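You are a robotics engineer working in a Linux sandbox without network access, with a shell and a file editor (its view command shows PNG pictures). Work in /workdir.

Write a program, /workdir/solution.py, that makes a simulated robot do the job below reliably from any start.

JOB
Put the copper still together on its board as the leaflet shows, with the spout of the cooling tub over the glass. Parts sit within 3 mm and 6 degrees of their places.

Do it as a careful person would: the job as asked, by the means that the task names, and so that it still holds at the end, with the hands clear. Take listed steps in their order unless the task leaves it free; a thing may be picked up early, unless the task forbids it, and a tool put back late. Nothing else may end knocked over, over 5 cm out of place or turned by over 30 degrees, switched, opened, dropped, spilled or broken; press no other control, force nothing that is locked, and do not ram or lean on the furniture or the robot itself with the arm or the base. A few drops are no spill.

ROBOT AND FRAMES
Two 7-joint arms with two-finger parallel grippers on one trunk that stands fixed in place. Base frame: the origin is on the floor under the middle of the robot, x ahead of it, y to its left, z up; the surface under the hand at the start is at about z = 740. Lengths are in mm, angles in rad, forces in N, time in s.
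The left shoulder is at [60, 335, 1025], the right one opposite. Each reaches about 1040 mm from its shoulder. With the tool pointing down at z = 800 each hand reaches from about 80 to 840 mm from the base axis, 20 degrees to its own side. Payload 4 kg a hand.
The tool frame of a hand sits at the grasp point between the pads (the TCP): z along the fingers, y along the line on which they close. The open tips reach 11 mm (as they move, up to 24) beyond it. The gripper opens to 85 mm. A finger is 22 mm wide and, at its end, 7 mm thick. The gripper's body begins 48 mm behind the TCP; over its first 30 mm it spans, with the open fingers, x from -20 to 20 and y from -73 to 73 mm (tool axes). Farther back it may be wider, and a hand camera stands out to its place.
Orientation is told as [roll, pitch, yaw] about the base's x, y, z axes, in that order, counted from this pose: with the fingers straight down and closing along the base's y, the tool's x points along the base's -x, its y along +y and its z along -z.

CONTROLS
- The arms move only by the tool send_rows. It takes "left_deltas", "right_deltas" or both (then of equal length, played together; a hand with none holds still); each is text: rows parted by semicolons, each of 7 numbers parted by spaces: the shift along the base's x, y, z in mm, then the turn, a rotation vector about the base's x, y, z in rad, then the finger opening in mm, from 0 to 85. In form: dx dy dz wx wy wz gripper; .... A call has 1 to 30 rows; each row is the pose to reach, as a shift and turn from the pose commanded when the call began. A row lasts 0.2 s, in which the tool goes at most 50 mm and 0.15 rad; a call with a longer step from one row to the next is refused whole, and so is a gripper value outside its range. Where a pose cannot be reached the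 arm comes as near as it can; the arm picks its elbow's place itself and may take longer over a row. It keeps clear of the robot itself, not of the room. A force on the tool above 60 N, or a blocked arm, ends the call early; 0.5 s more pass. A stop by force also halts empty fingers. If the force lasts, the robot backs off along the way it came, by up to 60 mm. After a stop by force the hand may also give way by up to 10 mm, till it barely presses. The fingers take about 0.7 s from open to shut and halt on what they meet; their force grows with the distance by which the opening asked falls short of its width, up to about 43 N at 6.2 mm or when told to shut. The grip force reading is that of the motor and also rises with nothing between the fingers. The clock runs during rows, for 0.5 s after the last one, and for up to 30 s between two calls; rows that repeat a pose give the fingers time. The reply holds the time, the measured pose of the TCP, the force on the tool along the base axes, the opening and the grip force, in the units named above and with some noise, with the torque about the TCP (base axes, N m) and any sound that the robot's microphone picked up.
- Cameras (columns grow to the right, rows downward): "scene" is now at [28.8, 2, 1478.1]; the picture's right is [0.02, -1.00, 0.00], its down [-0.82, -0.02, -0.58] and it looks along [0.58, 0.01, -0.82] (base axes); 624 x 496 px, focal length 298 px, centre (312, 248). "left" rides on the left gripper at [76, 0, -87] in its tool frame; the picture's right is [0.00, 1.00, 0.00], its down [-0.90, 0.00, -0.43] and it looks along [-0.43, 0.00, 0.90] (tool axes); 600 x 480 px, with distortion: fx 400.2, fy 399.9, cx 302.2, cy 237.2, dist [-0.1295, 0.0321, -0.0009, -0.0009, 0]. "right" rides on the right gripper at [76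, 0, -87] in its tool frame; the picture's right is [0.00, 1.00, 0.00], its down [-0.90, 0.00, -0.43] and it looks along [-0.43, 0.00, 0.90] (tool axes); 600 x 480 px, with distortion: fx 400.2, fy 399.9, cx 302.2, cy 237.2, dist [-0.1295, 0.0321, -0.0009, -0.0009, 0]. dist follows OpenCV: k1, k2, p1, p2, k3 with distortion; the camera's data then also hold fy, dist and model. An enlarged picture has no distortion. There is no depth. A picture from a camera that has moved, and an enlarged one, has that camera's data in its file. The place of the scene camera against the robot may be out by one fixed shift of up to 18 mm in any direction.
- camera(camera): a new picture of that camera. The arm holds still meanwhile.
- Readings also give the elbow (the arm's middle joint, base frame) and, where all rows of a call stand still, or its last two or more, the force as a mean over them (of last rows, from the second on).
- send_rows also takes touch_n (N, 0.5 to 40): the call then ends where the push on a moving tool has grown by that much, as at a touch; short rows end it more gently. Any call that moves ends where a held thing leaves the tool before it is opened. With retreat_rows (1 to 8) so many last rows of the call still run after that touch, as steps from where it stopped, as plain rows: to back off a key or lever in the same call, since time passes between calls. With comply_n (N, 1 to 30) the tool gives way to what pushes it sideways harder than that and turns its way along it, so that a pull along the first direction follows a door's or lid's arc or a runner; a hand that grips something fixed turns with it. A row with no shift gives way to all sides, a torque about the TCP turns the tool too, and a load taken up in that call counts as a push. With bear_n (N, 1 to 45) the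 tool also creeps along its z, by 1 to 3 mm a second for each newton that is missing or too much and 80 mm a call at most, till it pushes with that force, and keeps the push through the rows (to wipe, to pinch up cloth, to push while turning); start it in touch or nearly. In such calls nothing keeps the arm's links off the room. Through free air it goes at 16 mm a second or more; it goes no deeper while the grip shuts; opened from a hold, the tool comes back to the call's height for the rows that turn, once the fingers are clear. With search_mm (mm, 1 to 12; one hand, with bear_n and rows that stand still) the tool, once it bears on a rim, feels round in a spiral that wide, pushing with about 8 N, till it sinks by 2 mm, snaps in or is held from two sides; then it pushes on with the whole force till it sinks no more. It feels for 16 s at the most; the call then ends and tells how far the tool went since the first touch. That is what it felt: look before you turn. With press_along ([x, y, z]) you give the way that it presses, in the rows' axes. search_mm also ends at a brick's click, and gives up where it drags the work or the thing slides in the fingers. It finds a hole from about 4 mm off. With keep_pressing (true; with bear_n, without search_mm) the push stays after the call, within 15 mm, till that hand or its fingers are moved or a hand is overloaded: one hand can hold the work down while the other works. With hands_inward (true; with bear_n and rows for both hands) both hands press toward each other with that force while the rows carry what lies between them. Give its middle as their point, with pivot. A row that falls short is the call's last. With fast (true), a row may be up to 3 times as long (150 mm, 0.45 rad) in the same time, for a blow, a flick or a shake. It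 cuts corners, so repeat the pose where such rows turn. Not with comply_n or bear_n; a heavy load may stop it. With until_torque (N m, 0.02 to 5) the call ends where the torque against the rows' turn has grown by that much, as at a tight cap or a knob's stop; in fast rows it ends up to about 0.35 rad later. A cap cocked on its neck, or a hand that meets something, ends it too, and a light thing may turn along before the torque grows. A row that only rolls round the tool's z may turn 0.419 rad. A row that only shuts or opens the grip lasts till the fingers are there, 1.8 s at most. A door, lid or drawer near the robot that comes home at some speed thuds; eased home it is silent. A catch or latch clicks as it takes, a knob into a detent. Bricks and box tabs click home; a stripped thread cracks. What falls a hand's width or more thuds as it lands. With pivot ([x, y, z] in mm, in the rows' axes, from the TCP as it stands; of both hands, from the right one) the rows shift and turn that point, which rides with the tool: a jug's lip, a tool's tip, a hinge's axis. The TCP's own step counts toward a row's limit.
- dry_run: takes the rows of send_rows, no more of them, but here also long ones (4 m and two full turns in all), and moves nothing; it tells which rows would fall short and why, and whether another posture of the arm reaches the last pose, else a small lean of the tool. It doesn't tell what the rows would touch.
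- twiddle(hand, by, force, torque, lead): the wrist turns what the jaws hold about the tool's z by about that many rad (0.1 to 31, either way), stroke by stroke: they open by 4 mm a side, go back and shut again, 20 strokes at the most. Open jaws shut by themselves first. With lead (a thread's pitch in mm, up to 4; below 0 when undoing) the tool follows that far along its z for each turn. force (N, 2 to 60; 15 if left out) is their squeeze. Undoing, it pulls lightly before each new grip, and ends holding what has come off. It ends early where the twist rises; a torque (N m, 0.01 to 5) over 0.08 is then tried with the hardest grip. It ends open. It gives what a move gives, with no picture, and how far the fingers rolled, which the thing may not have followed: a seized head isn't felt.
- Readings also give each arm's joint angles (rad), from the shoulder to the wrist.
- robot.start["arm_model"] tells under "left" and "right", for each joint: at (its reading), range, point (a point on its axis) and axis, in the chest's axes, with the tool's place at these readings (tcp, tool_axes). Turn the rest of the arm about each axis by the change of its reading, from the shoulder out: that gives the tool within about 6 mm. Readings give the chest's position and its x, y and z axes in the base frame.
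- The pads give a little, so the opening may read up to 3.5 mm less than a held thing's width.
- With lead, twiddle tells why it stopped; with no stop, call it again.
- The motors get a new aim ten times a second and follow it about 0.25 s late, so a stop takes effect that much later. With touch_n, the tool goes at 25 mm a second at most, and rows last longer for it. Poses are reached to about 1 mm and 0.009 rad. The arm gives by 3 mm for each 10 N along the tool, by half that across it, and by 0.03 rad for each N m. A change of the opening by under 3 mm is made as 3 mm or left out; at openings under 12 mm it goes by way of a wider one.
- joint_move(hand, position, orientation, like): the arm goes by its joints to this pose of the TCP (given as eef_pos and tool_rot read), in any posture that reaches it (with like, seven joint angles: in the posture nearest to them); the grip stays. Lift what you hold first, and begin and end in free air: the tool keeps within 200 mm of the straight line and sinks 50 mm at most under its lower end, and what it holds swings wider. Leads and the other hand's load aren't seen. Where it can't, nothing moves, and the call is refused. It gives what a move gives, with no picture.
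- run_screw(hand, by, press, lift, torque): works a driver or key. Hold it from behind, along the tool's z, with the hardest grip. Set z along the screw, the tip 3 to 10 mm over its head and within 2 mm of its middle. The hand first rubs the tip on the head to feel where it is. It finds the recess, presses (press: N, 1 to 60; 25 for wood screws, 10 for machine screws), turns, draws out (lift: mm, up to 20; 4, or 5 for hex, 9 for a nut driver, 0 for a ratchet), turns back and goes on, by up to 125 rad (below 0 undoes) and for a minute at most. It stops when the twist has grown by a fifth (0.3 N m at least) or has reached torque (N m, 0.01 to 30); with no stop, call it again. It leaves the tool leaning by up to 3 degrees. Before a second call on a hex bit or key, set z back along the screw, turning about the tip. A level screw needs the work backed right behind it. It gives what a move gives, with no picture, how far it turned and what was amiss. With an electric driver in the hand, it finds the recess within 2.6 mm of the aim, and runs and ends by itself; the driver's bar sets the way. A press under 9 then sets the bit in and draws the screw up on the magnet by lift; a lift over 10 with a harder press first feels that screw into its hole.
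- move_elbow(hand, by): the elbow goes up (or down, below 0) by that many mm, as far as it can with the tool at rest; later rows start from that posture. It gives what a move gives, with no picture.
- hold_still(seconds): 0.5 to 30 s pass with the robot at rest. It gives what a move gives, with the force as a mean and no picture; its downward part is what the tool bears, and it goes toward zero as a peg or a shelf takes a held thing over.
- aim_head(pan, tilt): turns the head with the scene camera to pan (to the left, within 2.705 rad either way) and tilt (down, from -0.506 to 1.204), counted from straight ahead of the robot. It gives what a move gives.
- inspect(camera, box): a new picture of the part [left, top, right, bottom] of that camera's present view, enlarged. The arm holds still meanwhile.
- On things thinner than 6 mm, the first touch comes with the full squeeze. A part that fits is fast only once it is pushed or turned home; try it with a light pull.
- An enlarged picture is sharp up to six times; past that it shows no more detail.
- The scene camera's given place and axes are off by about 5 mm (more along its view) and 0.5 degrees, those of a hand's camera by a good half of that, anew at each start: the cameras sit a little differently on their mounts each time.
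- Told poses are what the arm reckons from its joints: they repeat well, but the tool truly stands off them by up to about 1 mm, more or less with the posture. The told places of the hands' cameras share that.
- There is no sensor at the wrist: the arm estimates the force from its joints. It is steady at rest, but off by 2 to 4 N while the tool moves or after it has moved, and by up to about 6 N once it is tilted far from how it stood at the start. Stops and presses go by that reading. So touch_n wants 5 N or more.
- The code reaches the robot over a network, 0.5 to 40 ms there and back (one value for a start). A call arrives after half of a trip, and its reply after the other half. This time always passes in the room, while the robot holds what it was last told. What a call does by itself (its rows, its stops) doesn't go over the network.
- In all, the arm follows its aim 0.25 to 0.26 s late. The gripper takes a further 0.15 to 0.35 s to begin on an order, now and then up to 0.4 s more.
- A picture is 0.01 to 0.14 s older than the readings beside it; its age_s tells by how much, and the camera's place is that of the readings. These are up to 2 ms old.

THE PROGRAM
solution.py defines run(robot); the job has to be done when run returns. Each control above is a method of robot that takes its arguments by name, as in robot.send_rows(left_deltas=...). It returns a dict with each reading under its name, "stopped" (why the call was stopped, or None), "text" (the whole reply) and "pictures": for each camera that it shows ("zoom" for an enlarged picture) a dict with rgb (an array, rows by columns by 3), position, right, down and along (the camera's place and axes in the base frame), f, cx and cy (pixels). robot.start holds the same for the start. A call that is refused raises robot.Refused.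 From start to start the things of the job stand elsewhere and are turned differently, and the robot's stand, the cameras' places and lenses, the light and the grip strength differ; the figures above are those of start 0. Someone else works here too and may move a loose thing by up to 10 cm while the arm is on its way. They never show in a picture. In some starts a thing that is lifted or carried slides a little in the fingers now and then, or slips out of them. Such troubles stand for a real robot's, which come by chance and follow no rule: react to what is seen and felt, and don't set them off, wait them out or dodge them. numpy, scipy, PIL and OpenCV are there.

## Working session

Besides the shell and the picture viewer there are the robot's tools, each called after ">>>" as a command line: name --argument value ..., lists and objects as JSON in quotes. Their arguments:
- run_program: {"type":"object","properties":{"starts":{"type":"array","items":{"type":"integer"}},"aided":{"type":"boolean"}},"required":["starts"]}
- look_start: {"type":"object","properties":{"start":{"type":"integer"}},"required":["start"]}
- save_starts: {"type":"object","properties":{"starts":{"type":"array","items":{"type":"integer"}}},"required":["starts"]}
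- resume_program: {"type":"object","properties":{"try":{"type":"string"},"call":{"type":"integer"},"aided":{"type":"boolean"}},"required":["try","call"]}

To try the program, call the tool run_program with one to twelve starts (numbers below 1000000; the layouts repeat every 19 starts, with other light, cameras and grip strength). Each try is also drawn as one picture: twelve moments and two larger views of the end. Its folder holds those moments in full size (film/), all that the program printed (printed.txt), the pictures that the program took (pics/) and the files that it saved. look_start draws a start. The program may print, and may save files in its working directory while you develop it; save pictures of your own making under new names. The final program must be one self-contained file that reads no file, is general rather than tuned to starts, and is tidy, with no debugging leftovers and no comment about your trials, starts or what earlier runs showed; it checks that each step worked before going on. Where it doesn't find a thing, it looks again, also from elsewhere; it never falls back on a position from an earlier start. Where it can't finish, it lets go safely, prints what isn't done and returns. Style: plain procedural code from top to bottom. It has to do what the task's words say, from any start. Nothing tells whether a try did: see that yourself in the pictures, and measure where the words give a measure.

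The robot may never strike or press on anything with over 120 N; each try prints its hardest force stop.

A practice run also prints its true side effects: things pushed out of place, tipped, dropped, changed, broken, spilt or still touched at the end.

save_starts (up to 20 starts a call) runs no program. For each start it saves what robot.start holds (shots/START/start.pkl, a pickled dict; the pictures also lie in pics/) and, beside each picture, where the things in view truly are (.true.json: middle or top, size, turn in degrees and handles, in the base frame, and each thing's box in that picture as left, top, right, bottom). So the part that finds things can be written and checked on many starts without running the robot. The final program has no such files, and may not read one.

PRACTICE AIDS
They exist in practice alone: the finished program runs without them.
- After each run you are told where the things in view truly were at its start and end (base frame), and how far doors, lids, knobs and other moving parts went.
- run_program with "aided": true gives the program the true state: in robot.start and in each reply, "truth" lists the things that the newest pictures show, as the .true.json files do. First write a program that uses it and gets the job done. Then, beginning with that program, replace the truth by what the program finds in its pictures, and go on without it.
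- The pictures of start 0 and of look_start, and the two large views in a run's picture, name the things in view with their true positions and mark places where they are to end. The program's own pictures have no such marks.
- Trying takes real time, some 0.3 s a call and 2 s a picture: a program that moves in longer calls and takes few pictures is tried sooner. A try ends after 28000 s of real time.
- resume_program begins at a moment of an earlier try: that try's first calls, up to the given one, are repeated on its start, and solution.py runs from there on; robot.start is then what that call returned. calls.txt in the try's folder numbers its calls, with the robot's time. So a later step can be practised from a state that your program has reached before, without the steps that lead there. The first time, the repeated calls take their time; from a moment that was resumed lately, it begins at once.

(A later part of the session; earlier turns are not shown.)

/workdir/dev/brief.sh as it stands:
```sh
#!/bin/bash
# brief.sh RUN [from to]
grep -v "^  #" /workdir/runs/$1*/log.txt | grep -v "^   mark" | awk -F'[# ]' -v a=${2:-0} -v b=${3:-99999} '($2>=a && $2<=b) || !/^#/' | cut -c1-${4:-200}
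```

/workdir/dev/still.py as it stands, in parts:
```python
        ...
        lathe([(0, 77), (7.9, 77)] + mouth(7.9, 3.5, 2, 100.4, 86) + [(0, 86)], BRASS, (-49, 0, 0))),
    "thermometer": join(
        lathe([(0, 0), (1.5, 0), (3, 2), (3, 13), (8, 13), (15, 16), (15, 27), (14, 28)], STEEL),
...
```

```bash
cd /workdir && dev/brief.sh 026_start86 438 1600 200 | grep -v "track pipe\|track thermometer rest\|^mounts\|^rss\|seek thermometer .* False\|   dial" | sed 's/span.bend.roll.twist//; s/thermometer/th/g' | cut -c1-170
```

```text
DROPS th
#443 track th left True 0.72 ([292.7, -239.4, 740.0], [-0.0, -0.0, -105.6]) ([1.7, -0.4, 0.0], -1.0)
#447 track th left True 0.79 ([292.7, -239.7, 740.0], [-0.0, -0.0, -105.4]) ([1.7, -0.7, 0.0], -0.0)
#454 inhand th 0.80 change ([0.5, -0.5, -0.0], [-0.5, -0.1, -0.0]) ([2.1, -0.9, 0.3], -0.0)
#454 PLAN th 0 left 30 depth 13 tipz 17.7 lean [0.0, 0.0]  [[625.0, 520.0], [1.1, 1.3], [0.9, 0.4], [-0.0, 0.0]]  0.1s
#456 DROP th [384.0, -213.0, 811.0]
#456 PRINT Trying again: the th slipped out of the fingers
#472 review [] [0.66, 0.72, 0.63, 0.6, 0.61, 0.73, 0.51, 0.6]
#476 seek th right True 0.57 ([385.7, -179.8, 740.0], [-0.0, -0.0, -0.1])
#489 fallen right [(0.45, [372.0, -188.0, 766.0], 152), (0.43, [373.0, -184.0, 775.0], 168), (0.43, [375.0, -181.0, 771.0], 170)] 2s
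#489 examine th True 3 views [0.59, 0.59, 0.38, 0.39, 0.4, 0.41, 0.41, 0.41, 0.34, 0.57, 0.59, 0.33, 0.28] ([375.9, -181.2, 767.7], [179.6, 0.1, 0.0]) ('TILT 180/180 mid'
#489 PLAN th 0 right 6 depth 0 tipz 0.7 lean [0.87, 0.53]  [[348.0, 565.0], [0.9, 0.7], [-0.1, 1.8], [1.2, 0.8]] ([590.0, 66.2, 759.5], [100.0, 0.0, 180.0]) 6.8s
#493 track th right True 0.63 ([375.9, -178.8, 767.7], [179.6, 0.1, -0.4]) ('TILT 180/180 mid', [-0.2, 2.1, -0.3])
#497 track th right True 0.60 ([375.8, -177.2, 767.7], [179.6, 0.1, -0.1]) ('TILT 180/180 mid', [-0.3, 3.7, -0.3])
#504 inhand th 0.55 change ([1.5, -0.1, -3.4], [-0.1, 0.2, 0.6]) ('TILT 179/179 mid', [-0.1, -0.4, 1.1])
#504 PLAN th 0 right 6 depth 0 tipz 1.9 lean [0.86, 0.52]  [[344.0, 570.0], [0.9, 0.7], [-0.2, 1.7], [1.1, 0.8]] ([589.2, 66.2, 759.4], [100.0, -3.1, 176.3]) 1.5s
#516 seek th right True 0.46 ([453.1, 1.1, 740.0], [-0.0, -0.0, -0.1])
#524 fallen right [] 0s
#529 fallen right [(0.02, [484.0, 8.0, 800.0], 92), (0.01, [487.0, 19.0, 780.0], 107), (0.01, [485.0, -13.0, 830.0], 102)] 1s
#529 examine th False 3 views [0.0, 0.0, 0.0, 0.0, 0.0, 0.0, 0.0, 0.0, 0.0]
#529 fallen right [(0.36, [760.0, 231.0, 763.0], 108), (0.36, [587.0, 67.0, 755.0], 88), (0.28, [586.0, 64.0, 766.0], 118)] 14s
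#541 fallen left [(0.33, [698.0, 246.0, 743.0], 70), (0.3, [734.0, 188.0, 765.0], 109), (0.29, [760.0, 220.0, 756.0], 77)] 3s
#546 fallen left [(0.4, [734.0, 231.0, 762.0], 106), (0.35, [698.0, 268.0, 737.0], 68), (0.32, [738.0, 232.0, 768.0], 120)] 2s
#546 examine th True 3 views [0.24, 0.0, 0.0, 0.1, 0.16, 0.25, 0.18, 0.14, 0.0, 0.37, 0.17, 0.21, 0.24, 0.14, 0.38, 0.21, 0.16, 0.18, 0.29, 0.38, 0.23, 0.15] ([699.3, 237
#546 PRINT Trying again: there is no way to move the th
#557 examine th False 2 views [0.36, 0.05, 0.13, 0.15]
#562 fallen left [(0.33, [818.0, 230.0, 755.0], 90), (0.27, [774.0, 232.0, 755.0], 89), (0.26, [796.0, 189.0, 754.0], 86)] 17s
#570 fallen left [(0.38, [806.0, 262.0, 756.0], 94), (0.37, [829.0, 250.0, 753.0], 89), (0.34, [772.0, 197.0, 759.0], 92)] 2s
#575 fallen left [(0.32, [775.0, 233.0, 766.0], 104), (0.25, [783.0, 195.0, 759.0], 88), (0.18, [850.0, 232.0, 746.0], 78)] 2s
#575 examine th True 3 views [0.33, 0.32, 0.26, 0.24, 0.3, 0.19, 0.29, 0.18, 0.1, 0.22, 0.36, 0.33, 0.36, 0.17, 0.34, 0.28, 0.24, 0.19, 0.16, 0.18] ([786.5, 249.3, 744.5]
#575 PRINT Trying again: there is no way to move the th
#582 examine th False 1 views [0.0, 0.0]
#586 fallen left [(0.45, [805.0, 221.0, 752.0], 83), (0.3, [728.0, 191.0, 754.0], 88), (0.29, [683.0, 320.0, 756.0], 98)] 15s
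#594 fallen left [(0.31, [779.0, 236.0, 759.0], 96), (0.3, [784.0, 199.0, 754.0], 83), (0.28, [856.0, 224.0, 750.0], 79)] 2s
#599 fallen left [(0.17, [878.0, 243.0, 758.0], 86), (0.16, [809.0, 236.0, 762.0], 108), (0.16, [864.0, 238.0, 756.0], 83)] 3s
#599 examine th True 3 views [0.3, 0.0, 0.0, 0.2, 0.12, 0.15, 0.0, 0.31, 0.19, 0.33, 0.26, 0.09, 0.27, 0.38, 0.28, 0.31, 0.07] ([771.9, 237.3, 741.9], [93.7, -0.3, 2.6]) 
#599 PRINT Trying again: there is no way to move the th
#606 examine th False 1 views [0.2, 0.13]
#611 fallen left [(0.37, [682.0, 334.0, 756.0], 93), (0.36, [756.0, 177.0, 755.0], 93), (0.35, [946.0, 169.0, 757.0], 92)] 16s
#619 fallen left [(0.31, [732.0, 370.0, 757.0], 103), (0.3, [692.0, 346.0, 744.0], 75), (0.29, [740.0, 389.0, 745.0], 77)] 2s
#624 fallen left [(0.38, [694.0, 341.0, 738.0], 69), (0.36, [697.0, 309.0, 737.0], 66), (0.33, [734.0, 323.0, 757.0], 107)] 2s
#624 examine th False 3 views [0.32, 0.0, 0.0, 0.0, 0.24, 0.21, 0.0, 0.0, 0.15, 0.23, 0.23, 0.21, 0.21, 0.22, 0.21]
#629 fallen left [(0.45, [783.0, 185.0, 747.0], 65), (0.39, [695.0, 266.0, 747.0], 76), (0.32, [691.0, 352.0, 745.0], 77)] 14s
#637 fallen left [(0.32, [733.0, 187.0, 764.0], 109), (0.31, [757.0, 219.0, 752.0], 79), (0.3, [782.0, 163.0, 761.0], 106)] 2s
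#642 fallen left [(0.32, [734.0, 231.0, 763.0], 116), (0.31, [751.0, 230.0, 761.0], 102), (0.25, [697.0, 237.0, 745.0], 72)] 2s
#642 examine th True 3 views [0.07, 0.0, 0.0, 0.03, 0.02, 0.13, 0.07, 0.11, 0.0, 0.14, 0.19, 0.13, 0.06, 0.16, 0.08, 0.19, 0.2, 0.34, 0.24, 0.05] ([696.0, 241.9, 742.4], 
#642 PRINT Trying again: there is no way to move the th
#653 fallen left [(0.43, [718.0, 201.0, 779.0], 106), (0.42, [697.0, 258.0, 744.0], 58), (0.34, [751.0, 219.0, 748.0], 69)] 2s
#658 examine th False 3 views [0.28, 0.06, 0.17, 0.13, 0.33, 0.33, 0.13, 0.26, 0.17, 0.25, 0.22, 0.23]
#662 fallen left [(0.37, [884.0, 238.0, 756.0], 90), (0.36, [851.0, 237.0, 755.0], 90), (0.29, [921.0, 197.0, 756.0], 86)] 12s
#670 fallen left [(0.32, [888.0, 241.0, 759.0], 97), (0.24, [804.0, 181.0, 754.0], 88), (0.22, [803.0, 237.0, 756.0], 97)] 1s
#675 fallen left [(0.32, [890.0, 261.0, 752.0], 76), (0.19, [875.0, 255.0, 750.0], 75), (0.17, [885.0, 254.0, 756.0], 91)] 1s
#675 examine th False 3 views [0.0, 0.33, 0.14, 0.0, 0.0, 0.19, 0.12, 0.22, 0.18, 0.35, 0.2, 0.18, 0.17, 0.22, 0.25, 0.19, 0.04, 0.1, 0.16]
#680 fallen left [(0.4, [692.0, 331.0, 746.0], 74), (0.35, [590.0, 95.0, 770.0], 148), (0.31, [776.0, 208.0, 751.0], 75)] 11s
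#688 fallen left [(0.29, [692.0, 316.0, 745.0], 76), (0.28, [693.0, 296.0, 747.0], 75), (0.27, [693.0, 330.0, 755.0], 78)] 2s
#693 fallen left [(0.37, [730.0, 380.0, 761.0], 104), (0.34, [700.0, 278.0, 738.0], 61), (0.32, [694.0, 297.0, 744.0], 72)] 2s
#693 examine th False 3 views [0.3, 0.0, 0.0, 0.0, 0.31, 0.26, 0.19, 0.0, 0.0, 0.26, 0.21, 0.2, 0.27, 0.29, 0.16, 0.31, 0.27, 0.31, 0.22]
#697 fallen left [(0.29, [684.0, 443.0, 747.0], 63), (0.0, [822.0, 403.0, 770.0], 135), (0.0, [822.0, 413.0, 766.0], 120)] 6s
#706 fallen left [(0.42, [726.0, 462.0, 762.0], 107), (0.36, [689.0, 481.0, 744.0], 62), (0.36, [686.0, 476.0, 748.0], 68)] 3s
#711 fallen left [(0.46, [684.0, 474.0, 754.0], 71), (0.42, [725.0, 471.0, 763.0], 108), (0.41, [688.0, 466.0, 744.0], 65)] 3s
#711 examine th False 3 views [0.16, 0.08, 0.28, 0.3, 0.17, 0.28, 0.25, 0.27, 0.29, 0.19]
#722 fallen scene [(0.18, [917.0, 275.0, 756.0], 93), (0.0, [830.0, 473.0, 741.0], 45), (0.0, [885.0, 628.0, 745.0], 60)] 35s
#726 fallen left [(0.49, [865.0, 207.0, 752.0], 81), (0.46, [823.0, 215.0, 752.0], 81), (0.43, [743.0, 230.0, 752.0], 81)] 14s
#734 fallen left [(0.42, [781.0, 198.0, 753.0], 81), (0.37, [768.0, 235.0, 756.0], 94), (0.34, [848.0, 221.0, 751.0], 80)] 3s
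#739 fallen left [(0.3, [735.0, 230.0, 769.0], 133), (0.27, [748.0, 230.0, 763.0], 113), (0.24, [754.0, 188.0, 749.0], 71)] 2s
#739 examine th False 3 views [0.12, 0.13, 0.0, 0.0, 0.02, 0.16, 0.14, 0.11, 0.0, 0.4, 0.43, 0.31, 0.27, 0.03, 0.22, 0.15, 0.28, 0.33, 0.19, 0.04]
#743 fallen left [(0.38, [733.0, 387.0, 756.0], 94), (0.33, [731.0, 407.0, 757.0], 92), (0.22, [562.0, 9.0, 742.0], 64)] 16s
#751 fallen left [(0.39, [691.0, 335.0, 748.0], 66), (0.36, [694.0, 334.0, 742.0], 64), (0.29, [765.0, 372.0, 746.0], 74)] 2s
#756 fallen left [(0.0, [827.0, 376.0, 770.0], 135), (0.0, [827.0, 323.0, 770.0], 135), (0.0, [824.0, 384.0, 770.0], 135)] 1s
#756 examine th False 3 views [0.21, 0.2, 0.0, 0.05, 0.2, 0.23, 0.0, 0.22, 0.31, 0.08, 0.16, 0.2, 0.24, 0.2, 0.09]
#760 fallen left [(0.14, [739.0, 242.0, 764.0], 111), (0.02, [665.0, 122.0, 752.0], 90), (0.02, [651.0, 136.0, 754.0], 89)] 5s
#764 fallen left [(0.38, [313.0, 49.0, 769.0], 123), (0.35, [587.0, 67.0, 754.0], 88), (0.34, [589.0, 111.0, 760.0], 103)] 9s
#772 fallen left [(0.34, [301.0, 63.0, 788.0], 136), (0.34, [303.0, 73.0, 775.0], 91), (0.32, [299.0, 60.0, 770.0], 133)] 3s
#777 fallen left [(0.27, [297.0, 39.0, 766.0], 119), (0.24, [290.0, 53.0, 769.0], 136), (0.23, [286.0, 50.0, 787.0], 152)] 2s
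#777 examine th False 3 views [0.15, 0.0, 0.0, 0.0, 0.05, 0.23, 0.0, 0.0, 0.21, 0.05, 0.0, 0.24, 0.07]
#782 fallen left [(0.0, [951.0, 434.0, 755.0], 90), (0.0, [991.0, 448.0, 761.0], 105), (0.0, [741.0, 538.0, 755.0], 90)] 14s
#786 fallen left [(0.31, [722.0, 576.0, 752.0], 89), (0.24, [551.0, 282.0, 747.0], 62), (0.17, [718.0, 563.0, 747.0], 74)] 10s
#794 fallen left [(0.32, [667.0, 557.0, 750.0], 74), (0.31, [669.0, 544.0, 746.0], 72), (0.29, [710.0, 597.0, 757.0], 105)] 2s
#799 fallen left [(0.34, [666.0, 596.0, 750.0], 79), (0.32, [721.0, 568.0, 760.0], 100), (0.32, [720.0, 578.0, 761.0], 99)] 2s
#799 examine th False 3 views [0.17, 0.0, 0.21, 0.0, 0.24, 0.19, 0.17, 0.14, 0.22, 0.2, 0.11, 0.16, 0.18, 0.24, 0.25, 0.21, 0.21]
#803 fallen left [(0.33, [471.0, 173.0, 1001.0], 59), (0.29, [409.0, 239.0, 914.0], 58), (0.23, [291.0, 70.0, 746.0], 61)] 14s
#811 fallen left [(0.06, [429.0, 120.0, 975.0], 15), (0.05, [430.0, 124.0, 973.0], 17), (0.05, [435.0, 126.0, 972.0], 15)] 3s
#816 fallen left [(0.19, [467.0, 104.0, 994.0], 112), (0.18, [471.0, 179.0, 995.0], 113), (0.17, [471.0, 146.0, 940.0], 135)] 3s
#816 examine th False 3 views [0.13, 0.0, 0.15, 0.06, 0.24, 0.21, 0.18, 0.0, 0.07, 0.15, 0.05, 0.07, 0.11, 0.09, 0.08, 0.04]
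#823 fallen right [(0.25, [811.0, -400.0, 746.0], 59), (0.02, [834.0, -335.0, 750.0], 74), (0.01, [848.0, -298.0, 750.0], 75)] 9s
#831 fallen right [(0.22, [816.0, -363.0, 742.0], 46), (0.21, [833.0, -357.0, 743.0], 51), (0.18, [799.0, -377.0, 741.0], 45)] 2s
#836 fallen right [(0.24, [813.0, -376.0, 754.0], 88), (0.0, [872.0, -414.0, 770.0], 135), (0.0, [871.0, -408.0, 770.0], 135)] 1s
#836 examine th False 3 views [0.22, 0.2, 0.19, 0.21, 0.16, 0.13, 0.1, 0.18, 0.16, 0.19, 0.2, 0.2, 0.14]
#841 seek th right True 0.49 ([336.2, -41.5, 758.0], [-0.0, 0.0, 0.0])
#849 fallen right [(0.14, [326.0, -64.0, 766.0], 119), (0.14, [320.0, -60.0, 750.0], 88), (0.11, [389.0, -19.0, 766.0], 123)] 2s
#854 fallen right [(0.16, [327.0, -81.0, 752.0], 88), (0.16, [324.0, -84.0, 762.0], 104), (0.15, [335.0, -73.0, 788.0], 136)] 2s
#854 examine th False 3 views [0.0, 0.03, 0.02, 0.01, 0.01, 0.02]
#854 fallen right [(0.33, [304.0, 73.0, 757.0], 99), (0.29, [307.0, 96.0, 757.0], 100), (0.29, [285.0, -136.0, 750.0], 70)] 12s
#862 fallen right [(0.35, [295.0, 52.0, 744.0], 61), (0.25, [284.0, 56.0, 790.0], 151), (0.24, [282.0, 52.0, 786.0], 140)] 2s
#867 fallen right [(0.27, [305.0, 69.0, 774.0], 99), (0.21, [301.0, 45.0, 787.0], 134), (0.2, [302.0, 44.0, 773.0], 152)] 3s
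#867 examine th False 3 views [0.0, 0.19, 0.0, 0.02, 0.22, 0.12, 0.05, 0.1]
#871 fallen right [(0.07, [462.0, -395.0, 748.0], 76), (0.05, [317.0, -264.0, 755.0], 90), (0.01, [393.0, -145.0, 750.0], 75)] 8s
#877 fallen left [(0.33, [287.0, 278.0, 746.0], 58), (0.33, [288.0, 332.0, 747.0], 59), (0.24, [287.0, 728.0, 746.0], 59)] 7s
#885 fallen left [(0.31, [226.0, 244.0, 760.0], 97), (0.24, [226.0, 288.0, 755.0], 94), (0.24, [226.0, 299.0, 755.0], 96)] 3s
#890 fallen left [(0.32, [277.0, 251.0, 756.0], 92), (0.31, [277.0, 273.0, 756.0], 93), (0.29, [277.0, 260.0, 754.0], 91)] 2s
#890 examine th False 3 views [0.32, 0.0, 0.0, 0.32, 0.0, 0.0, 0.17, 0.0, 0.0, 0.12]
#894 fallen left [(0.29, [986.0, 717.0, 767.0], 123), (0.22, [986.0, 697.0, 766.0], 121), (0.16, [994.0, 671.0, 762.0], 103)] 8s
#898 fallen left [(0.4, [358.0, 725.0, 756.0], 94), (0.35, [722.0, 567.0, 755.0], 104), (0.22, [666.0, 569.0, 752.0], 78)] 9s
#906 fallen left [(0.32, [731.0, 546.0, 766.0], 119), (0.31, [720.0, 555.0, 761.0], 110), (0.27, [674.0, 579.0, 752.0], 75)] 3s
#911 fallen left [(0.35, [720.0, 578.0, 761.0], 99), (0.33, [666.0, 587.0, 753.0], 79), (0.31, [667.0, 561.0, 749.0], 81)] 2s
#911 examine th False 3 views [0.22, 0.08, 0.21, 0.21, 0.21, 0.13, 0.23, 0.25, 0.19, 0.22, 0.22, 0.25, 0.25, 0.2, 0.09]
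#917 fallen right [(0.31, [288.0, -472.0, 745.0], 53), (0.3, [288.0, -315.0, 744.0], 54), (0.3, [287.0, -494.0, 744.0], 52)] 6s
#925 fallen right [(0.28, [281.0, -511.0, 752.0], 79), (0.26, [280.0, -487.0, 752.0], 78), (0.23, [280.0, -435.0, 751.0], 79)] 2s
#930 fallen right [(0.22, [262.0, -519.0, 755.0], 89), (0.22, [272.0, -526.0, 755.0], 89), (0.21, [276.0, -532.0, 766.0], 120)] 3s
#930 examine th False 3 views [0.0, 0.32, 0.22, 0.0, 0.28, 0.29, 0.14, 0.17, 0.15, 0.09]
#936 fallen left [(0.32, [228.0, 593.0, 762.0], 106), (0.29, [281.0, 528.0, 752.0], 75), (0.24, [277.0, 738.0, 770.0], 138)] 6s
#944 fallen left [(0.22, [272.0, 518.0, 755.0], 95), (0.2, [270.0, 524.0, 762.0], 105), (0.2, [270.0, 502.0, 757.0], 100)] 3s
#949 fallen left [(0.31, [281.0, 487.0, 751.0], 77), (0.28, [281.0, 538.0, 750.0], 77), (0.28, [281.0, 568.0, 751.0], 77)] 2s
#949 examine th False 3 views [0.07, 0.08, 0.16]
#955 fallen right [(0.37, [877.0, -296.0, 756.0], 94), (0.31, [798.0, -390.0, 753.0], 78), (0.27, [837.0, -283.0, 754.0], 84)] 9s
#963 fallen right [(0.0, [893.0, -341.0, 770.0], 135), (0.0, [900.0, -331.0, 770.0], 135), (0.0, [894.0, -346.0, 771.0], 165)] 3s
#968 fallen right [(0.24, [812.0, -304.0, 745.0], 57), (0.12, [882.0, -294.0, 768.0], 120), (0.04, [898.0, -300.0, 769.0], 121)] 2s
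#968 examine th False 3 views [0.37, 0.0, 0.23, 0.0, 0.11, 0.0, 0.1, 0.27, 0.0, 0.09, 0.18, 0.1, 0.13, 0.0, 0.16, 0.07]
#972 fallen right [(0.08, [431.0, -433.0, 752.0], 76), (0.05, [432.0, -520.0, 758.0], 103), (0.04, [336.0, -392.0, 754.0], 90)] 6s
#976 fallen right [(0.33, [287.0, -319.0, 746.0], 59), (0.24, [294.0, -529.0, 761.0], 104), (0.23, [281.0, -525.0, 761.0], 103)] 4s
#984 fallen right [(0.32, [278.0, -359.0, 755.0], 86), (0.31, [278.0, -357.0, 757.0], 88), (0.26, [278.0, -330.0, 751.0], 85)] 2s
#989 fallen right [(0.32, [276.0, -321.0, 756.0], 91), (0.29, [276.0, -250.0, 755.0], 91), (0.26, [276.0, -269.0, 755.0], 90)] 2s
#989 examine th False 3 views [0.21, 0.0, 0.0, 0.0, 0.21, 0.0, 0.0, 0.27, 0.27, 0.27, 0.28, 0.13, 0.14, 0.15, 0.15, 0.08]
#989 PRINT Trying again: the th is nowhere to be seen
#998 fallen left [(0.36, [736.0, 237.0, 761.0], 101), (0.29, [882.0, 237.0, 755.0], 90), (0.28, [886.0, 196.0, 756.0], 85)] 16s
#1006 fallen left [(0.4, [697.0, 241.0, 746.0], 65), (0.37, [696.0, 262.0, 746.0], 62), (0.34, [758.0, 176.0, 762.0], 106)] 3s
#1011 fallen left [(0.41, [735.0, 231.0, 762.0], 106), (0.4, [698.0, 262.0, 739.0], 67), (0.37, [761.0, 231.0, 765.0], 104)] 2s
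#1011 examine th False 3 views [0.32, 0.0, 0.0, 0.0, 0.32, 0.28, 0.28, 0.0, 0.0, 0.25, 0.24, 0.13, 0.19, 0.25, 0.29, 0.29, 0.32, 0.27, 0.23, 0.27, 0.25, 0.2, 0.22]
#1016 fallen left [(0.42, [692.0, 320.0, 748.0], 75), (0.41, [692.0, 330.0, 747.0], 74), (0.39, [781.0, 204.0, 751.0], 74)] 12s
#1024 fallen left [(0.32, [691.0, 346.0, 744.0], 75), (0.31, [732.0, 369.0, 757.0], 104), (0.3, [739.0, 389.0, 748.0], 77)] 3s
#1029 fallen left [(0.4, [730.0, 380.0, 760.0], 105), (0.38, [697.0, 300.0, 738.0], 66), (0.34, [693.0, 301.0, 746.0], 74)] 3s
#1029 examine th False 3 views [0.28, 0.31, 0.0, 0.0, 0.18, 0.17, 0.2, 0.24, 0.0, 0.18, 0.23, 0.2, 0.27, 0.21, 0.2, 0.28, 0.27, 0.3, 0.23]
#1033 fallen left [(0.29, [684.0, 443.0, 748.0], 63), (0.0, [822.0, 406.0, 770.0], 135), (0.0, [837.0, 436.0, 770.0], 135)] 8s
#1042 fallen left [(0.43, [725.0, 470.0, 762.0], 107), (0.42, [688.0, 487.0, 747.0], 64), (0.41, [689.0, 473.0, 744.0], 62)] 3s
#1047 fallen left [(0.44, [685.0, 482.0, 753.0], 73), (0.38, [686.0, 491.0, 751.0], 75), (0.37, [725.0, 482.0, 760.0], 103)] 3s
#1047 examine th True 3 views [0.22, 0.02, 0.31, 0.26, 0.32, 0.18, 0.35, 0.23, 0.29, 0.28, 0.3, 0.18] ([690.3, 471.2, 736.2], [65.2, -7.1, 89.5]) None off 
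#1047 PRINT Trying again: there is no way to move the th
#1063 fallen left [(0.41, [687.0, 442.0, 742.0], 54), (0.37, [687.0, 452.0, 744.0], 54), (0.36, [694.0, 489.0, 740.0], 53)] 3s
#1063 examine th False 3 views [0.41, 0.07, 0.21, 0.29, 0.29, 0.27, 0.21, 0.23]
#1068 fallen left [(0.24, [715.0, 195.0, 761.0], 103), (0.0, [746.0, 546.0, 755.0], 90), (0.0, [786.0, 548.0, 750.0], 75)] 19s
#1076 fallen left [(0.32, [759.0, 220.0, 755.0], 80), (0.32, [725.0, 173.0, 758.0], 104), (0.31, [752.0, 222.0, 752.0], 78)] 3s
#1081 fallen left [(0.34, [773.0, 232.0, 761.0], 109), (0.34, [734.0, 230.0, 763.0], 116), (0.3, [752.0, 230.0, 766.0], 111)] 2s
#1081 examine th False 3 views [0.09, 0.06, 0.09, 0.18, 0.15, 0.18, 0.14, 0.08, 0.16, 0.16, 0.12, 0.2, 0.27, 0.22, 0.2, 0.1]
#1086 fallen left [(0.4, [688.0, 472.0, 746.0], 63), (0.4, [690.0, 322.0, 751.0], 69), (0.37, [693.0, 333.0, 743.0], 66)] 14s
#1094 fallen left [(0.44, [725.0, 468.0, 761.0], 107), (0.39, [688.0, 489.0, 746.0], 64), (0.39, [670.0, 506.0, 749.0], 73)] 3s
#1099 fallen left [(0.46, [685.0, 473.0, 749.0], 70), (0.43, [725.0, 471.0, 762.0], 107), (0.37, [683.0, 473.0, 754.0], 73)] 3s
#1099 examine th False 3 views [0.21, 0.0, 0.0, 0.2, 0.2, 0.29, 0.29, 0.0, 0.36, 0.3, 0.27, 0.23, 0.3, 0.31, 0.27, 0.28]
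#1103 fallen left [(0.43, [684.0, 478.0, 755.0], 74), (0.33, [680.0, 571.0, 751.0], 71), (0.31, [720.0, 571.0, 764.0], 107)] 14s
#1111 fallen left [(0.42, [718.0, 571.0, 766.0], 109), (0.34, [683.0, 584.0, 743.0], 63), (0.3, [668.0, 538.0, 748.0], 72)] 2s
#1116 fallen left [(0.33, [722.0, 564.0, 758.0], 97), (0.33, [666.0, 590.0, 755.0], 81), (0.31, [722.0, 565.0, 761.0], 99)] 2s
#1116 examine th False 3 views [0.23, 0.17, 0.0, 0.0, 0.21, 0.23, 0.2, 0.0, 0.23, 0.22, 0.28, 0.22, 0.24, 0.22, 0.17, 0.19, 0.24, 0.2, 0.26, 0.21]
#1127 fallen scene [(0.1, [849.0, 262.0, 756.0], 93), (0.0, [830.0, 473.0, 741.0], 45), (0.0, [879.0, 620.0, 750.0], 75)] 46s
#1131 fallen left [(0.28, [671.0, 544.0, 761.0], 104), (0.0, [953.0, 431.0, 755.0], 90), (0.0, [984.0, 602.0, 761.0], 105)] 13s
#1139 fallen left [(0.39, [718.0, 571.0, 766.0], 110), (0.33, [718.0, 571.0, 769.0], 121), (0.32, [684.0, 574.0, 742.0], 53)] 3s
#1144 fallen left [(0.34, [667.0, 552.0, 749.0], 72), (0.33, [719.0, 572.0, 765.0], 107), (0.32, [679.0, 568.0, 750.0], 71)] 3s
#1144 examine th False 3 views [0.17, 0.33, 0.18, 0.22, 0.21, 0.22, 0.28, 0.22, 0.22, 0.15, 0.2, 0.21, 0.21, 0.25, 0.15]
#1148 fallen left [(0.35, [726.0, 493.0, 752.0], 88), (0.33, [553.0, 277.0, 745.0], 61), (0.31, [722.0, 575.0, 751.0], 88)] 10s
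#1156 fallen left [(0.38, [687.0, 489.0, 746.0], 68), (0.37, [725.0, 482.0, 759.0], 104), (0.32, [686.0, 476.0, 747.0], 69)] 2s
#1161 fallen left [(0.47, [686.0, 473.0, 748.0], 70), (0.42, [725.0, 470.0, 762.0], 104), (0.39, [724.0, 481.0, 764.0], 107)] 2s
#1161 examine th True 3 views [0.2, 0.0, 0.0, 0.28, 0.2, 0.23, 0.0, 0.0, 0.25, 0.18, 0.2, 0.29, 0.28, 0.22, 0.22, 0.24, 0.33, 0.28] ([684.1, 475.0, 751.4], [-69.2, 29.2, 
#1161 PLAN th 12 left 30 depth 13 tipz 9.2 lean [0.15, 1.4]  [[612.0, 363.0], [0.9, 1.5], [2.7, 0.3], [-0.1, -1.2]]  0.6s
#1166 track th left False 0.28 ([684.1, 475.0, 751.4], [-69.2, 29.2, -82.9]) None
#1166 PRINT Trying again: the th is not where it was
#1174 fallen left [(0.0, [749.0, 537.0, 755.0], 90), (0.0, [769.0, 330.0, 750.0], 75), (0.0, [791.0, 546.0, 755.0], 90)] 11s
#1178 fallen left [(0.43, [718.0, 586.0, 762.0], 111), (0.41, [693.0, 331.0, 745.0], 65), (0.4, [688.0, 466.0, 744.0], 62)] 11s
#1186 fallen left [(0.41, [716.0, 641.0, 749.0], 77), (0.33, [720.0, 569.0, 762.0], 110), (0.32, [683.0, 583.0, 743.0], 62)] 4s
#1191 fallen left [(0.34, [712.0, 663.0, 762.0], 107), (0.34, [681.0, 572.0, 748.0], 66), (0.32, [678.0, 573.0, 738.0], 50)] 3s
#1191 examine th False 3 views [0.19, 0.0, 0.0, 0.0, 0.15, 0.0, 0.0, 0.22, 0.24, 0.24, 0.22, 0.23, 0.25, 0.25, 0.22, 0.21, 0.23, 0.19, 0.29, 0.22]
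#1195 fallen left [(0.43, [685.0, 475.0, 753.0], 73), (0.3, [692.0, 308.0, 749.0], 72), (0.3, [720.0, 579.0, 763.0], 109)] 11s
#1203 fallen left [(0.43, [688.0, 476.0, 744.0], 64), (0.42, [688.0, 485.0, 745.0], 64), (0.34, [726.0, 441.0, 761.0], 106)] 2s
#1208 fallen left [(0.45, [685.0, 491.0, 752.0], 74), (0.4, [725.0, 485.0, 761.0], 104), (0.38, [684.0, 483.0, 754.0], 75)] 3s
#1208 examine th True 3 views [0.17, 0.0, 0.0, 0.0, 0.18, 0.28, 0.27, 0.0, 0.0, 0.3, 0.21, 0.3, 0.34, 0.3, 0.28, 0.27, 0.32] ([695.5, 477.6, 760.8], [67.9, -0.4, 87.0]) N
#1208 PLAN th 12 left 30 depth 13 tipz 10.1 lean [0.29, 1.4]  [[584.0, 441.0], [0.7, 1.6], [0.0, -2.7], [0.3, -1.1]]  0.5s
#1212 track th left False 0.22 ([695.5, 477.6, 760.8], [67.9, -0.4, 87.0]) None
#1212 PRINT Trying again: the th is not where it was
#1220 fallen left [(0.01, [490.0, 602.0, 756.0], 90), (0.0, [746.0, 538.0, 755.0], 90), (0.0, [786.0, 540.0, 750.0], 75)] 14s
#1224 fallen left [(0.41, [688.0, 471.0, 744.0], 63), (0.39, [685.0, 445.0, 747.0], 66), (0.38, [691.0, 318.0, 751.0], 70)] 12s
#1232 fallen left [(0.41, [686.0, 462.0, 748.0], 64), (0.4, [688.0, 473.0, 745.0], 61), (0.39, [686.0, 454.0, 745.0], 67)] 2s
#1237 fallen left [(0.46, [687.0, 472.0, 743.0], 73), (0.41, [726.0, 486.0, 760.0], 104), (0.38, [723.0, 491.0, 768.0], 105)] 4s
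#1237 examine th True 3 views [0.21, 0.24, 0.0, 0.0, 0.22, 0.31, 0.31, 0.0, 0.31, 0.31, 0.23, 0.3, 0.31, 0.31, 0.31, 0.34, 0.29, 0.31] ([738.8, 480.2, 765.2], [110.9, 5.3
#1237 PRINT Trying again: there is no way to move the th
#1248 fallen left [(0.36, [690.0, 461.0, 742.0], 49), (0.35, [690.0, 447.0, 741.0], 49), (0.31, [686.0, 445.0, 747.0], 56)] 2s
#1253 examine th False 3 views [0.32, 0.32, 0.3, 0.29, 0.3, 0.31, 0.36, 0.3, 0.3, 0.26, 0.31, 0.27]
#1258 fallen left [(0.25, [717.0, 193.0, 760.0], 104), (0.0, [786.0, 552.0, 750.0], 75), (0.0, [744.0, 548.0, 761.0], 105)] 14s
#1266 fallen left [(0.34, [752.0, 222.0, 753.0], 79), (0.33, [746.0, 223.0, 749.0], 69), (0.31, [713.0, 176.0, 751.0], 105)] 2s
#1271 fallen left [(0.29, [742.0, 230.0, 760.0], 103), (0.29, [756.0, 231.0, 765.0], 109), (0.28, [697.0, 249.0, 745.0], 73)] 2s
#1271 examine th False 3 views [0.09, 0.07, 0.19, 0.24, 0.18, 0.1, 0.19, 0.17, 0.1, 0.31, 0.21, 0.24, 0.09]
#1276 fallen left [(0.4, [692.0, 300.0, 751.0], 69), (0.38, [694.0, 325.0, 743.0], 66), (0.37, [689.0, 461.0, 743.0], 61)] 11s
#1284 fallen left [(0.36, [732.0, 369.0, 756.0], 103), (0.3, [738.0, 390.0, 745.0], 79), (0.28, [692.0, 317.0, 746.0], 74)] 2s
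#1289 fallen left [(0.36, [692.0, 310.0, 749.0], 70), (0.36, [698.0, 272.0, 738.0], 66), (0.33, [692.0, 341.0, 746.0], 71)] 2s
#1289 examine th False 3 views [0.28, 0.29, 0.0, 0.0, 0.23, 0.23, 0.29, 0.0, 0.22, 0.23, 0.2, 0.31, 0.31, 0.28, 0.27, 0.22]
#1293 fallen left [(0.39, [685.0, 488.0, 753.0], 75), (0.38, [685.0, 449.0, 750.0], 73), (0.34, [684.0, 477.0, 754.0], 75)] 13s
#1301 fallen left [(0.41, [687.0, 473.0, 747.0], 67), (0.41, [688.0, 488.0, 745.0], 65), (0.4, [685.0, 461.0, 750.0], 67)] 3s
#1306 fallen left [(0.45, [684.0, 488.0, 753.0], 79), (0.39, [726.0, 483.0, 756.0], 95), (0.35, [726.0, 508.0, 762.0], 103)] 2s
#1306 examine th False 3 views [0.18, 0.18, 0.19, 0.0, 0.16, 0.27, 0.31, 0.22, 0.28, 0.27, 0.28, 0.26, 0.28]
#1317 fallen scene [(0.11, [849.0, 262.0, 756.0], 93), (0.0, [830.0, 473.0, 741.0], 45), (0.0, [879.0, 620.0, 750.0], 75)] 49s
#1321 fallen left [(0.28, [671.0, 536.0, 762.0], 104), (0.0, [984.0, 598.0, 761.0], 105), (0.0, [744.0, 538.0, 755.0], 90)] 11s
#1329 fallen left [(0.43, [717.0, 571.0, 767.0], 111), (0.32, [684.0, 574.0, 743.0], 54), (0.31, [718.0, 570.0, 769.0], 122)] 3s
#1334 fallen left [(0.35, [680.0, 570.0, 750.0], 68), (0.34, [719.0, 570.0, 766.0], 109), (0.33, [683.0, 565.0, 744.0], 73)] 3s
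#1334 examine th False 3 views [0.17, 0.2, 0.14, 0.23, 0.23, 0.19, 0.1, 0.22, 0.21, 0.13, 0.21, 0.29, 0.23, 0.13]
#1338 fallen left [(0.32, [676.0, 420.0, 753.0], 88), (0.31, [722.0, 575.0, 752.0], 89), (0.12, [549.0, 284.0, 746.0], 63)] 11s
#1346 fallen left [(0.42, [686.0, 479.0, 747.0], 72), (0.39, [726.0, 469.0, 762.0], 107), (0.37, [686.0, 471.0, 747.0], 72)] 2s
#1351 fallen left [(0.39, [725.0, 485.0, 761.0], 103), (0.39, [724.0, 483.0, 763.0], 104), (0.38, [684.0, 485.0, 753.0], 75)] 3s
#1351 examine th True 3 views [0.16, 0.0, 0.11, 0.23, 0.17, 0.0, 0.28, 0.34, 0.14, 0.36, 0.21, 0.35, 0.32, 0.07] ([689.3, 475.2, 736.3], [68.8, -1.6, 86.1]) None off 
#1351 PRINT Trying again: there is no way to move the th
#1367 fallen left [(0.39, [693.0, 490.0, 741.0], 53), (0.37, [686.0, 439.0, 744.0], 53), (0.36, [675.0, 463.0, 763.0], 56)] 2s
#1367 examine th False 3 views [0.43, 0.06, 0.2, 0.29, 0.29, 0.22, 0.28, 0.23]
#1372 fallen left [(0.45, [750.0, 213.0, 746.0], 65), (0.23, [709.0, 200.0, 757.0], 100), (0.0, [879.0, 376.0, 755.0], 90)] 15s
#1380 fallen left [(0.36, [697.0, 232.0, 745.0], 66), (0.31, [759.0, 223.0, 756.0], 88), (0.31, [749.0, 222.0, 747.0], 74)] 2s
#1385 fallen left [(0.34, [744.0, 233.0, 763.0], 117), (0.32, [742.0, 229.0, 759.0], 99), (0.3, [695.0, 257.0, 746.0], 73)] 2s
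#1385 examine th False 3 views [0.11, 0.09, 0.11, 0.14, 0.14, 0.1, 0.32, 0.17, 0.2, 0.15, 0.14, 0.32, 0.17, 0.2, 0.16, 0.22, 0.17, 0.25, 0.14, 0.12]
#1390 fallen left [(0.42, [688.0, 469.0, 745.0], 63), (0.38, [693.0, 334.0, 743.0], 66), (0.38, [691.0, 310.0, 750.0], 70)] 11s
#1398 fallen left [(0.45, [687.0, 485.0, 746.0], 66), (0.37, [670.0, 506.0, 749.0], 73), (0.37, [686.0, 474.0, 747.0], 68)] 3s
#1403 fallen left [(0.42, [725.0, 470.0, 763.0], 108), (0.36, [686.0, 489.0, 749.0], 73), (0.36, [684.0, 466.0, 753.0], 70)] 3s
#1403 examine th True 3 views [0.21, 0.0, 0.0, 0.0, 0.18, 0.33, 0.0, 0.0, 0.2, 0.32, 0.27, 0.29, 0.29, 0.27, 0.28, 0.32, 0.35, 0.28, 0.28] ([699.0, 469.8, 752.8], [67.2, 
#1403 PLAN th 12 left 6 depth 0 tipz -4.9 lean [0.23, 0.18]  [[585.0, 629.0], [0.7, 1.2], [-0.5, -0.6], [-0.2, 0.1]] ([583.4, 92.3, 755.0], [90.0, -1.8, 28.2]) 1.5s
#1407 track th left False 0.30 ([699.0, 469.8, 752.8], [67.2, -1.7, 86.1]) None
#1407 PRINT Trying again: the th is not where it was
#1415 fallen left [(0.17, [535.0, 541.0, 756.0], 94), (0.14, [599.0, 313.0, 755.0], 92), (0.01, [504.0, 419.0, 755.0], 91)] 12s
#1419 fallen left [(0.41, [687.0, 475.0, 746.0], 65), (0.4, [686.0, 452.0, 745.0], 66), (0.38, [693.0, 332.0, 743.0], 66)] 13s
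#1427 fallen left [(0.32, [691.0, 456.0, 741.0], 49), (0.3, [687.0, 449.0, 743.0], 58), (0.3, [689.0, 482.0, 743.0], 62)] 2s
#1432 fallen left [(0.4, [725.0, 485.0, 763.0], 104), (0.37, [684.0, 485.0, 753.0], 75), (0.32, [726.0, 485.0, 760.0], 105)] 4s
#1432 examine th False 3 views [0.21, 0.21, 0.0, 0.24, 0.2, 0.24, 0.23, 0.28, 0.22, 0.29, 0.21, 0.25, 0.32, 0.32, 0.32, 0.31, 0.29]
#1436 fallen left [(0.42, [685.0, 482.0, 754.0], 75), (0.4, [685.0, 449.0, 749.0], 75), (0.39, [720.0, 579.0, 763.0], 107)] 13s
#1444 fallen left [(0.43, [724.0, 470.0, 763.0], 109), (0.42, [685.0, 468.0, 750.0], 64), (0.42, [689.0, 468.0, 743.0], 61)] 3s
#1449 fallen left [(0.45, [685.0, 473.0, 747.0], 73), (0.37, [726.0, 471.0, 760.0], 105), (0.35, [727.0, 472.0, 758.0], 104)] 3s
#1449 examine th False 3 views [0.26, 0.0, 0.21, 0.0, 0.2, 0.28, 0.23, 0.0, 0.24, 0.23, 0.0, 0.27, 0.25, 0.26]
#1460 fallen scene [(0.11, [849.0, 262.0, 756.0], 93), (0.0, [830.0, 473.0, 741.0], 45), (0.0, [879.0, 620.0, 750.0], 75)] 40s
#1464 fallen left [(0.0, [744.0, 538.0, 755.0], 90), (0.0, [981.0, 645.0, 761.0], 105), (0.0, [984.0, 600.0, 761.0], 105)] 17s
#1468 fallen left [(0.1, [377.0, 572.0, 757.0], 90), (0.03, [339.0, 458.0, 755.0], 90), (0.0, [316.0, 458.0, 756.0], 91)] 11s
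#1472 fallen left [(0.5, [808.0, 218.0, 752.0], 82), (0.44, [743.0, 229.0, 752.0], 81), (0.27, [728.0, 191.0, 755.0], 88)] 12s
#1480 fallen left [(0.34, [751.0, 223.0, 752.0], 80), (0.33, [793.0, 200.0, 750.0], 73), (0.33, [813.0, 247.0, 741.0], 46)] 2s
#1486 fallen left [(0.25, [853.0, 267.0, 740.0], 49), (0.16, [824.0, 293.0, 763.0], 114), (0.13, [847.0, 295.0, 768.0], 124)] 1s
#1486 examine th False 3 views [0.25, 0.0, 0.0, 0.0, 0.12, 0.23, 0.0, 0.17, 0.26, 0.1, 0.34, 0.22, 0.11, 0.17, 0.25, 0.18, 0.22, 0.12, 0.09]
#1491 fallen left [(0.33, [592.0, 71.0, 767.0], 131), (0.18, [560.0, 7.0, 748.0], 65), (0.01, [398.0, 329.0, 755.0], 93)] 16s
#1499 fallen left [(0.4, [589.0, 73.0, 770.0], 148), (0.35, [584.0, 85.0, 770.0], 165), (0.34, [591.0, 84.0, 767.0], 177)] 2s
#1504 fallen left [(0.36, [592.0, 71.0, 748.0], 78), (0.34, [585.0, 65.0, 761.0], 104), (0.33, [579.0, 91.0, 773.0], 145)] 2s
#1504 examine th True 3 views [0.23, 0.0, 0.23, 0.2, 0.2, 0.0, 0.3, 0.22, 0.18, 0.25, 0.26, 0.27, 0.24, 0.23, 0.19, 0.42, 0.36, 0.18, 0.15, 0.23] ([588.6, 67.0, 755.1], [
#1504 PLAN th 12 left 30 depth 13 tipz 27.9 lean [0.32, 1.22]  [[586.0, 496.0], [0.9, 1.7], [-1.6, 0.7], [-0.4, -0.9]]  2.3s
#1508 track th left True 0.47 ([587.6, 65.9, 755.1], [83.0, 68.8, 169.5]) ('TILT 90/87 mid', [0.5, -0.2, 0.7])
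#1512 track th left True 0.52 ([587.6, 65.6, 755.1], [83.0, 68.8, 169.5]) ('TILT 90/87 mid', [0.5, -0.5, 0.7])
#1519 inhand th 0.50 change ([0.4, -0.4, -0.4], [0.1, 0.1, -0.2]) ('TILT 90/88 mid', [0.5, -0.7, 1.3])
#1519 PLAN th 12 left 30 depth 13 tipz 27.7 lean [0.32, 1.22]  [[589.0, 495.0], [1.0, 1.7], [-1.6, 0.6], [-0.4, -0.9]]  0.1s
#1524 inhand th 0.54 change ([-0.2, 0.7, -0.1], [-0.3, -0.1, 0.3]) ([1.5, 0.6, 0.6], 1.0)
#1526 still 0.46 change ([-2.1, 1.0, 0.0], [0.0, 0.0, -0.1]) ([1.1, 1.2, -0.0], -0.0)
#1534 PUT th
#1540 examine th True 2 views [0.59, 0.6, 0.68, 0.68, 0.68] ([446.9, 202.6, 995.8], [-0.0, -0.0, -88.9]) ([0.9, 0.6, 0.8], 0.0) off ([0.5, 0.0, 0.0], [0.0, 0.0, -0.8])
#1551 review [] [0.66, 0.72, 0.6, 0.56, 0.62, 0.72, 0.52, 0.59, 0.54]
#1551 PRINT The still is put together.
VERDICT ok burn 0.3/0 trip 0.2/0 trip 1.1/0 boil 0.6/0 siev 1.1/0 head 1.1/0 glas 0.4/0 tub 0.9/0 coil 0.7/0 neck 1.6/0 ther 0.9/1 rss 539 t 3206
real 4005 s
```

```bash
cd /workdir && export OMP_NUM_THREADS=1 && cat dev/pic.py; python dev/pic.py pics/a.png 3 0.8 026_start86:516 026_start86:1499 026_start86:1504 026_start81:457 026_start81:578 026_start81:586 2>&1 | tail -3
```

```text
"""pic.py out cols scale RUN:CALL ..."""
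import sys,cv2,numpy as np; sys.path.insert(0,'/workdir/dev')
import replay
ims=[]; cache={}
for a in sys.argv[4:]:
    run,n=a.split(':'); n=int(n)
    if run not in cache: cache={run:replay.load(run)}
    rec=cache[run]
    while not rec[n][2]['pictures']: n-=1
    im=np.ascontiguousarray(list(replay.fat(rec[n][2])['pictures'].values())[0]['rgb'][...,::-1]); im=cv2.resize(im,(int(600*float(sys.argv[3])),int(480*float(sys.argv[3]))),interpolation=cv2.INTER_AREA)
    cv2.putText(im,'%s #%d'%(run[-2:],n),(4,16),0,0.55,(0,255,255),2); ims.append(im)
c=int(sys.argv[2]); ims+=[ims[0]*0]*(-len(ims)%c)
cv2.imwrite(sys.argv[1],np.vstack([np.hstack(ims[i:i+c]) for i in range(0,len(ims),c)]))
```

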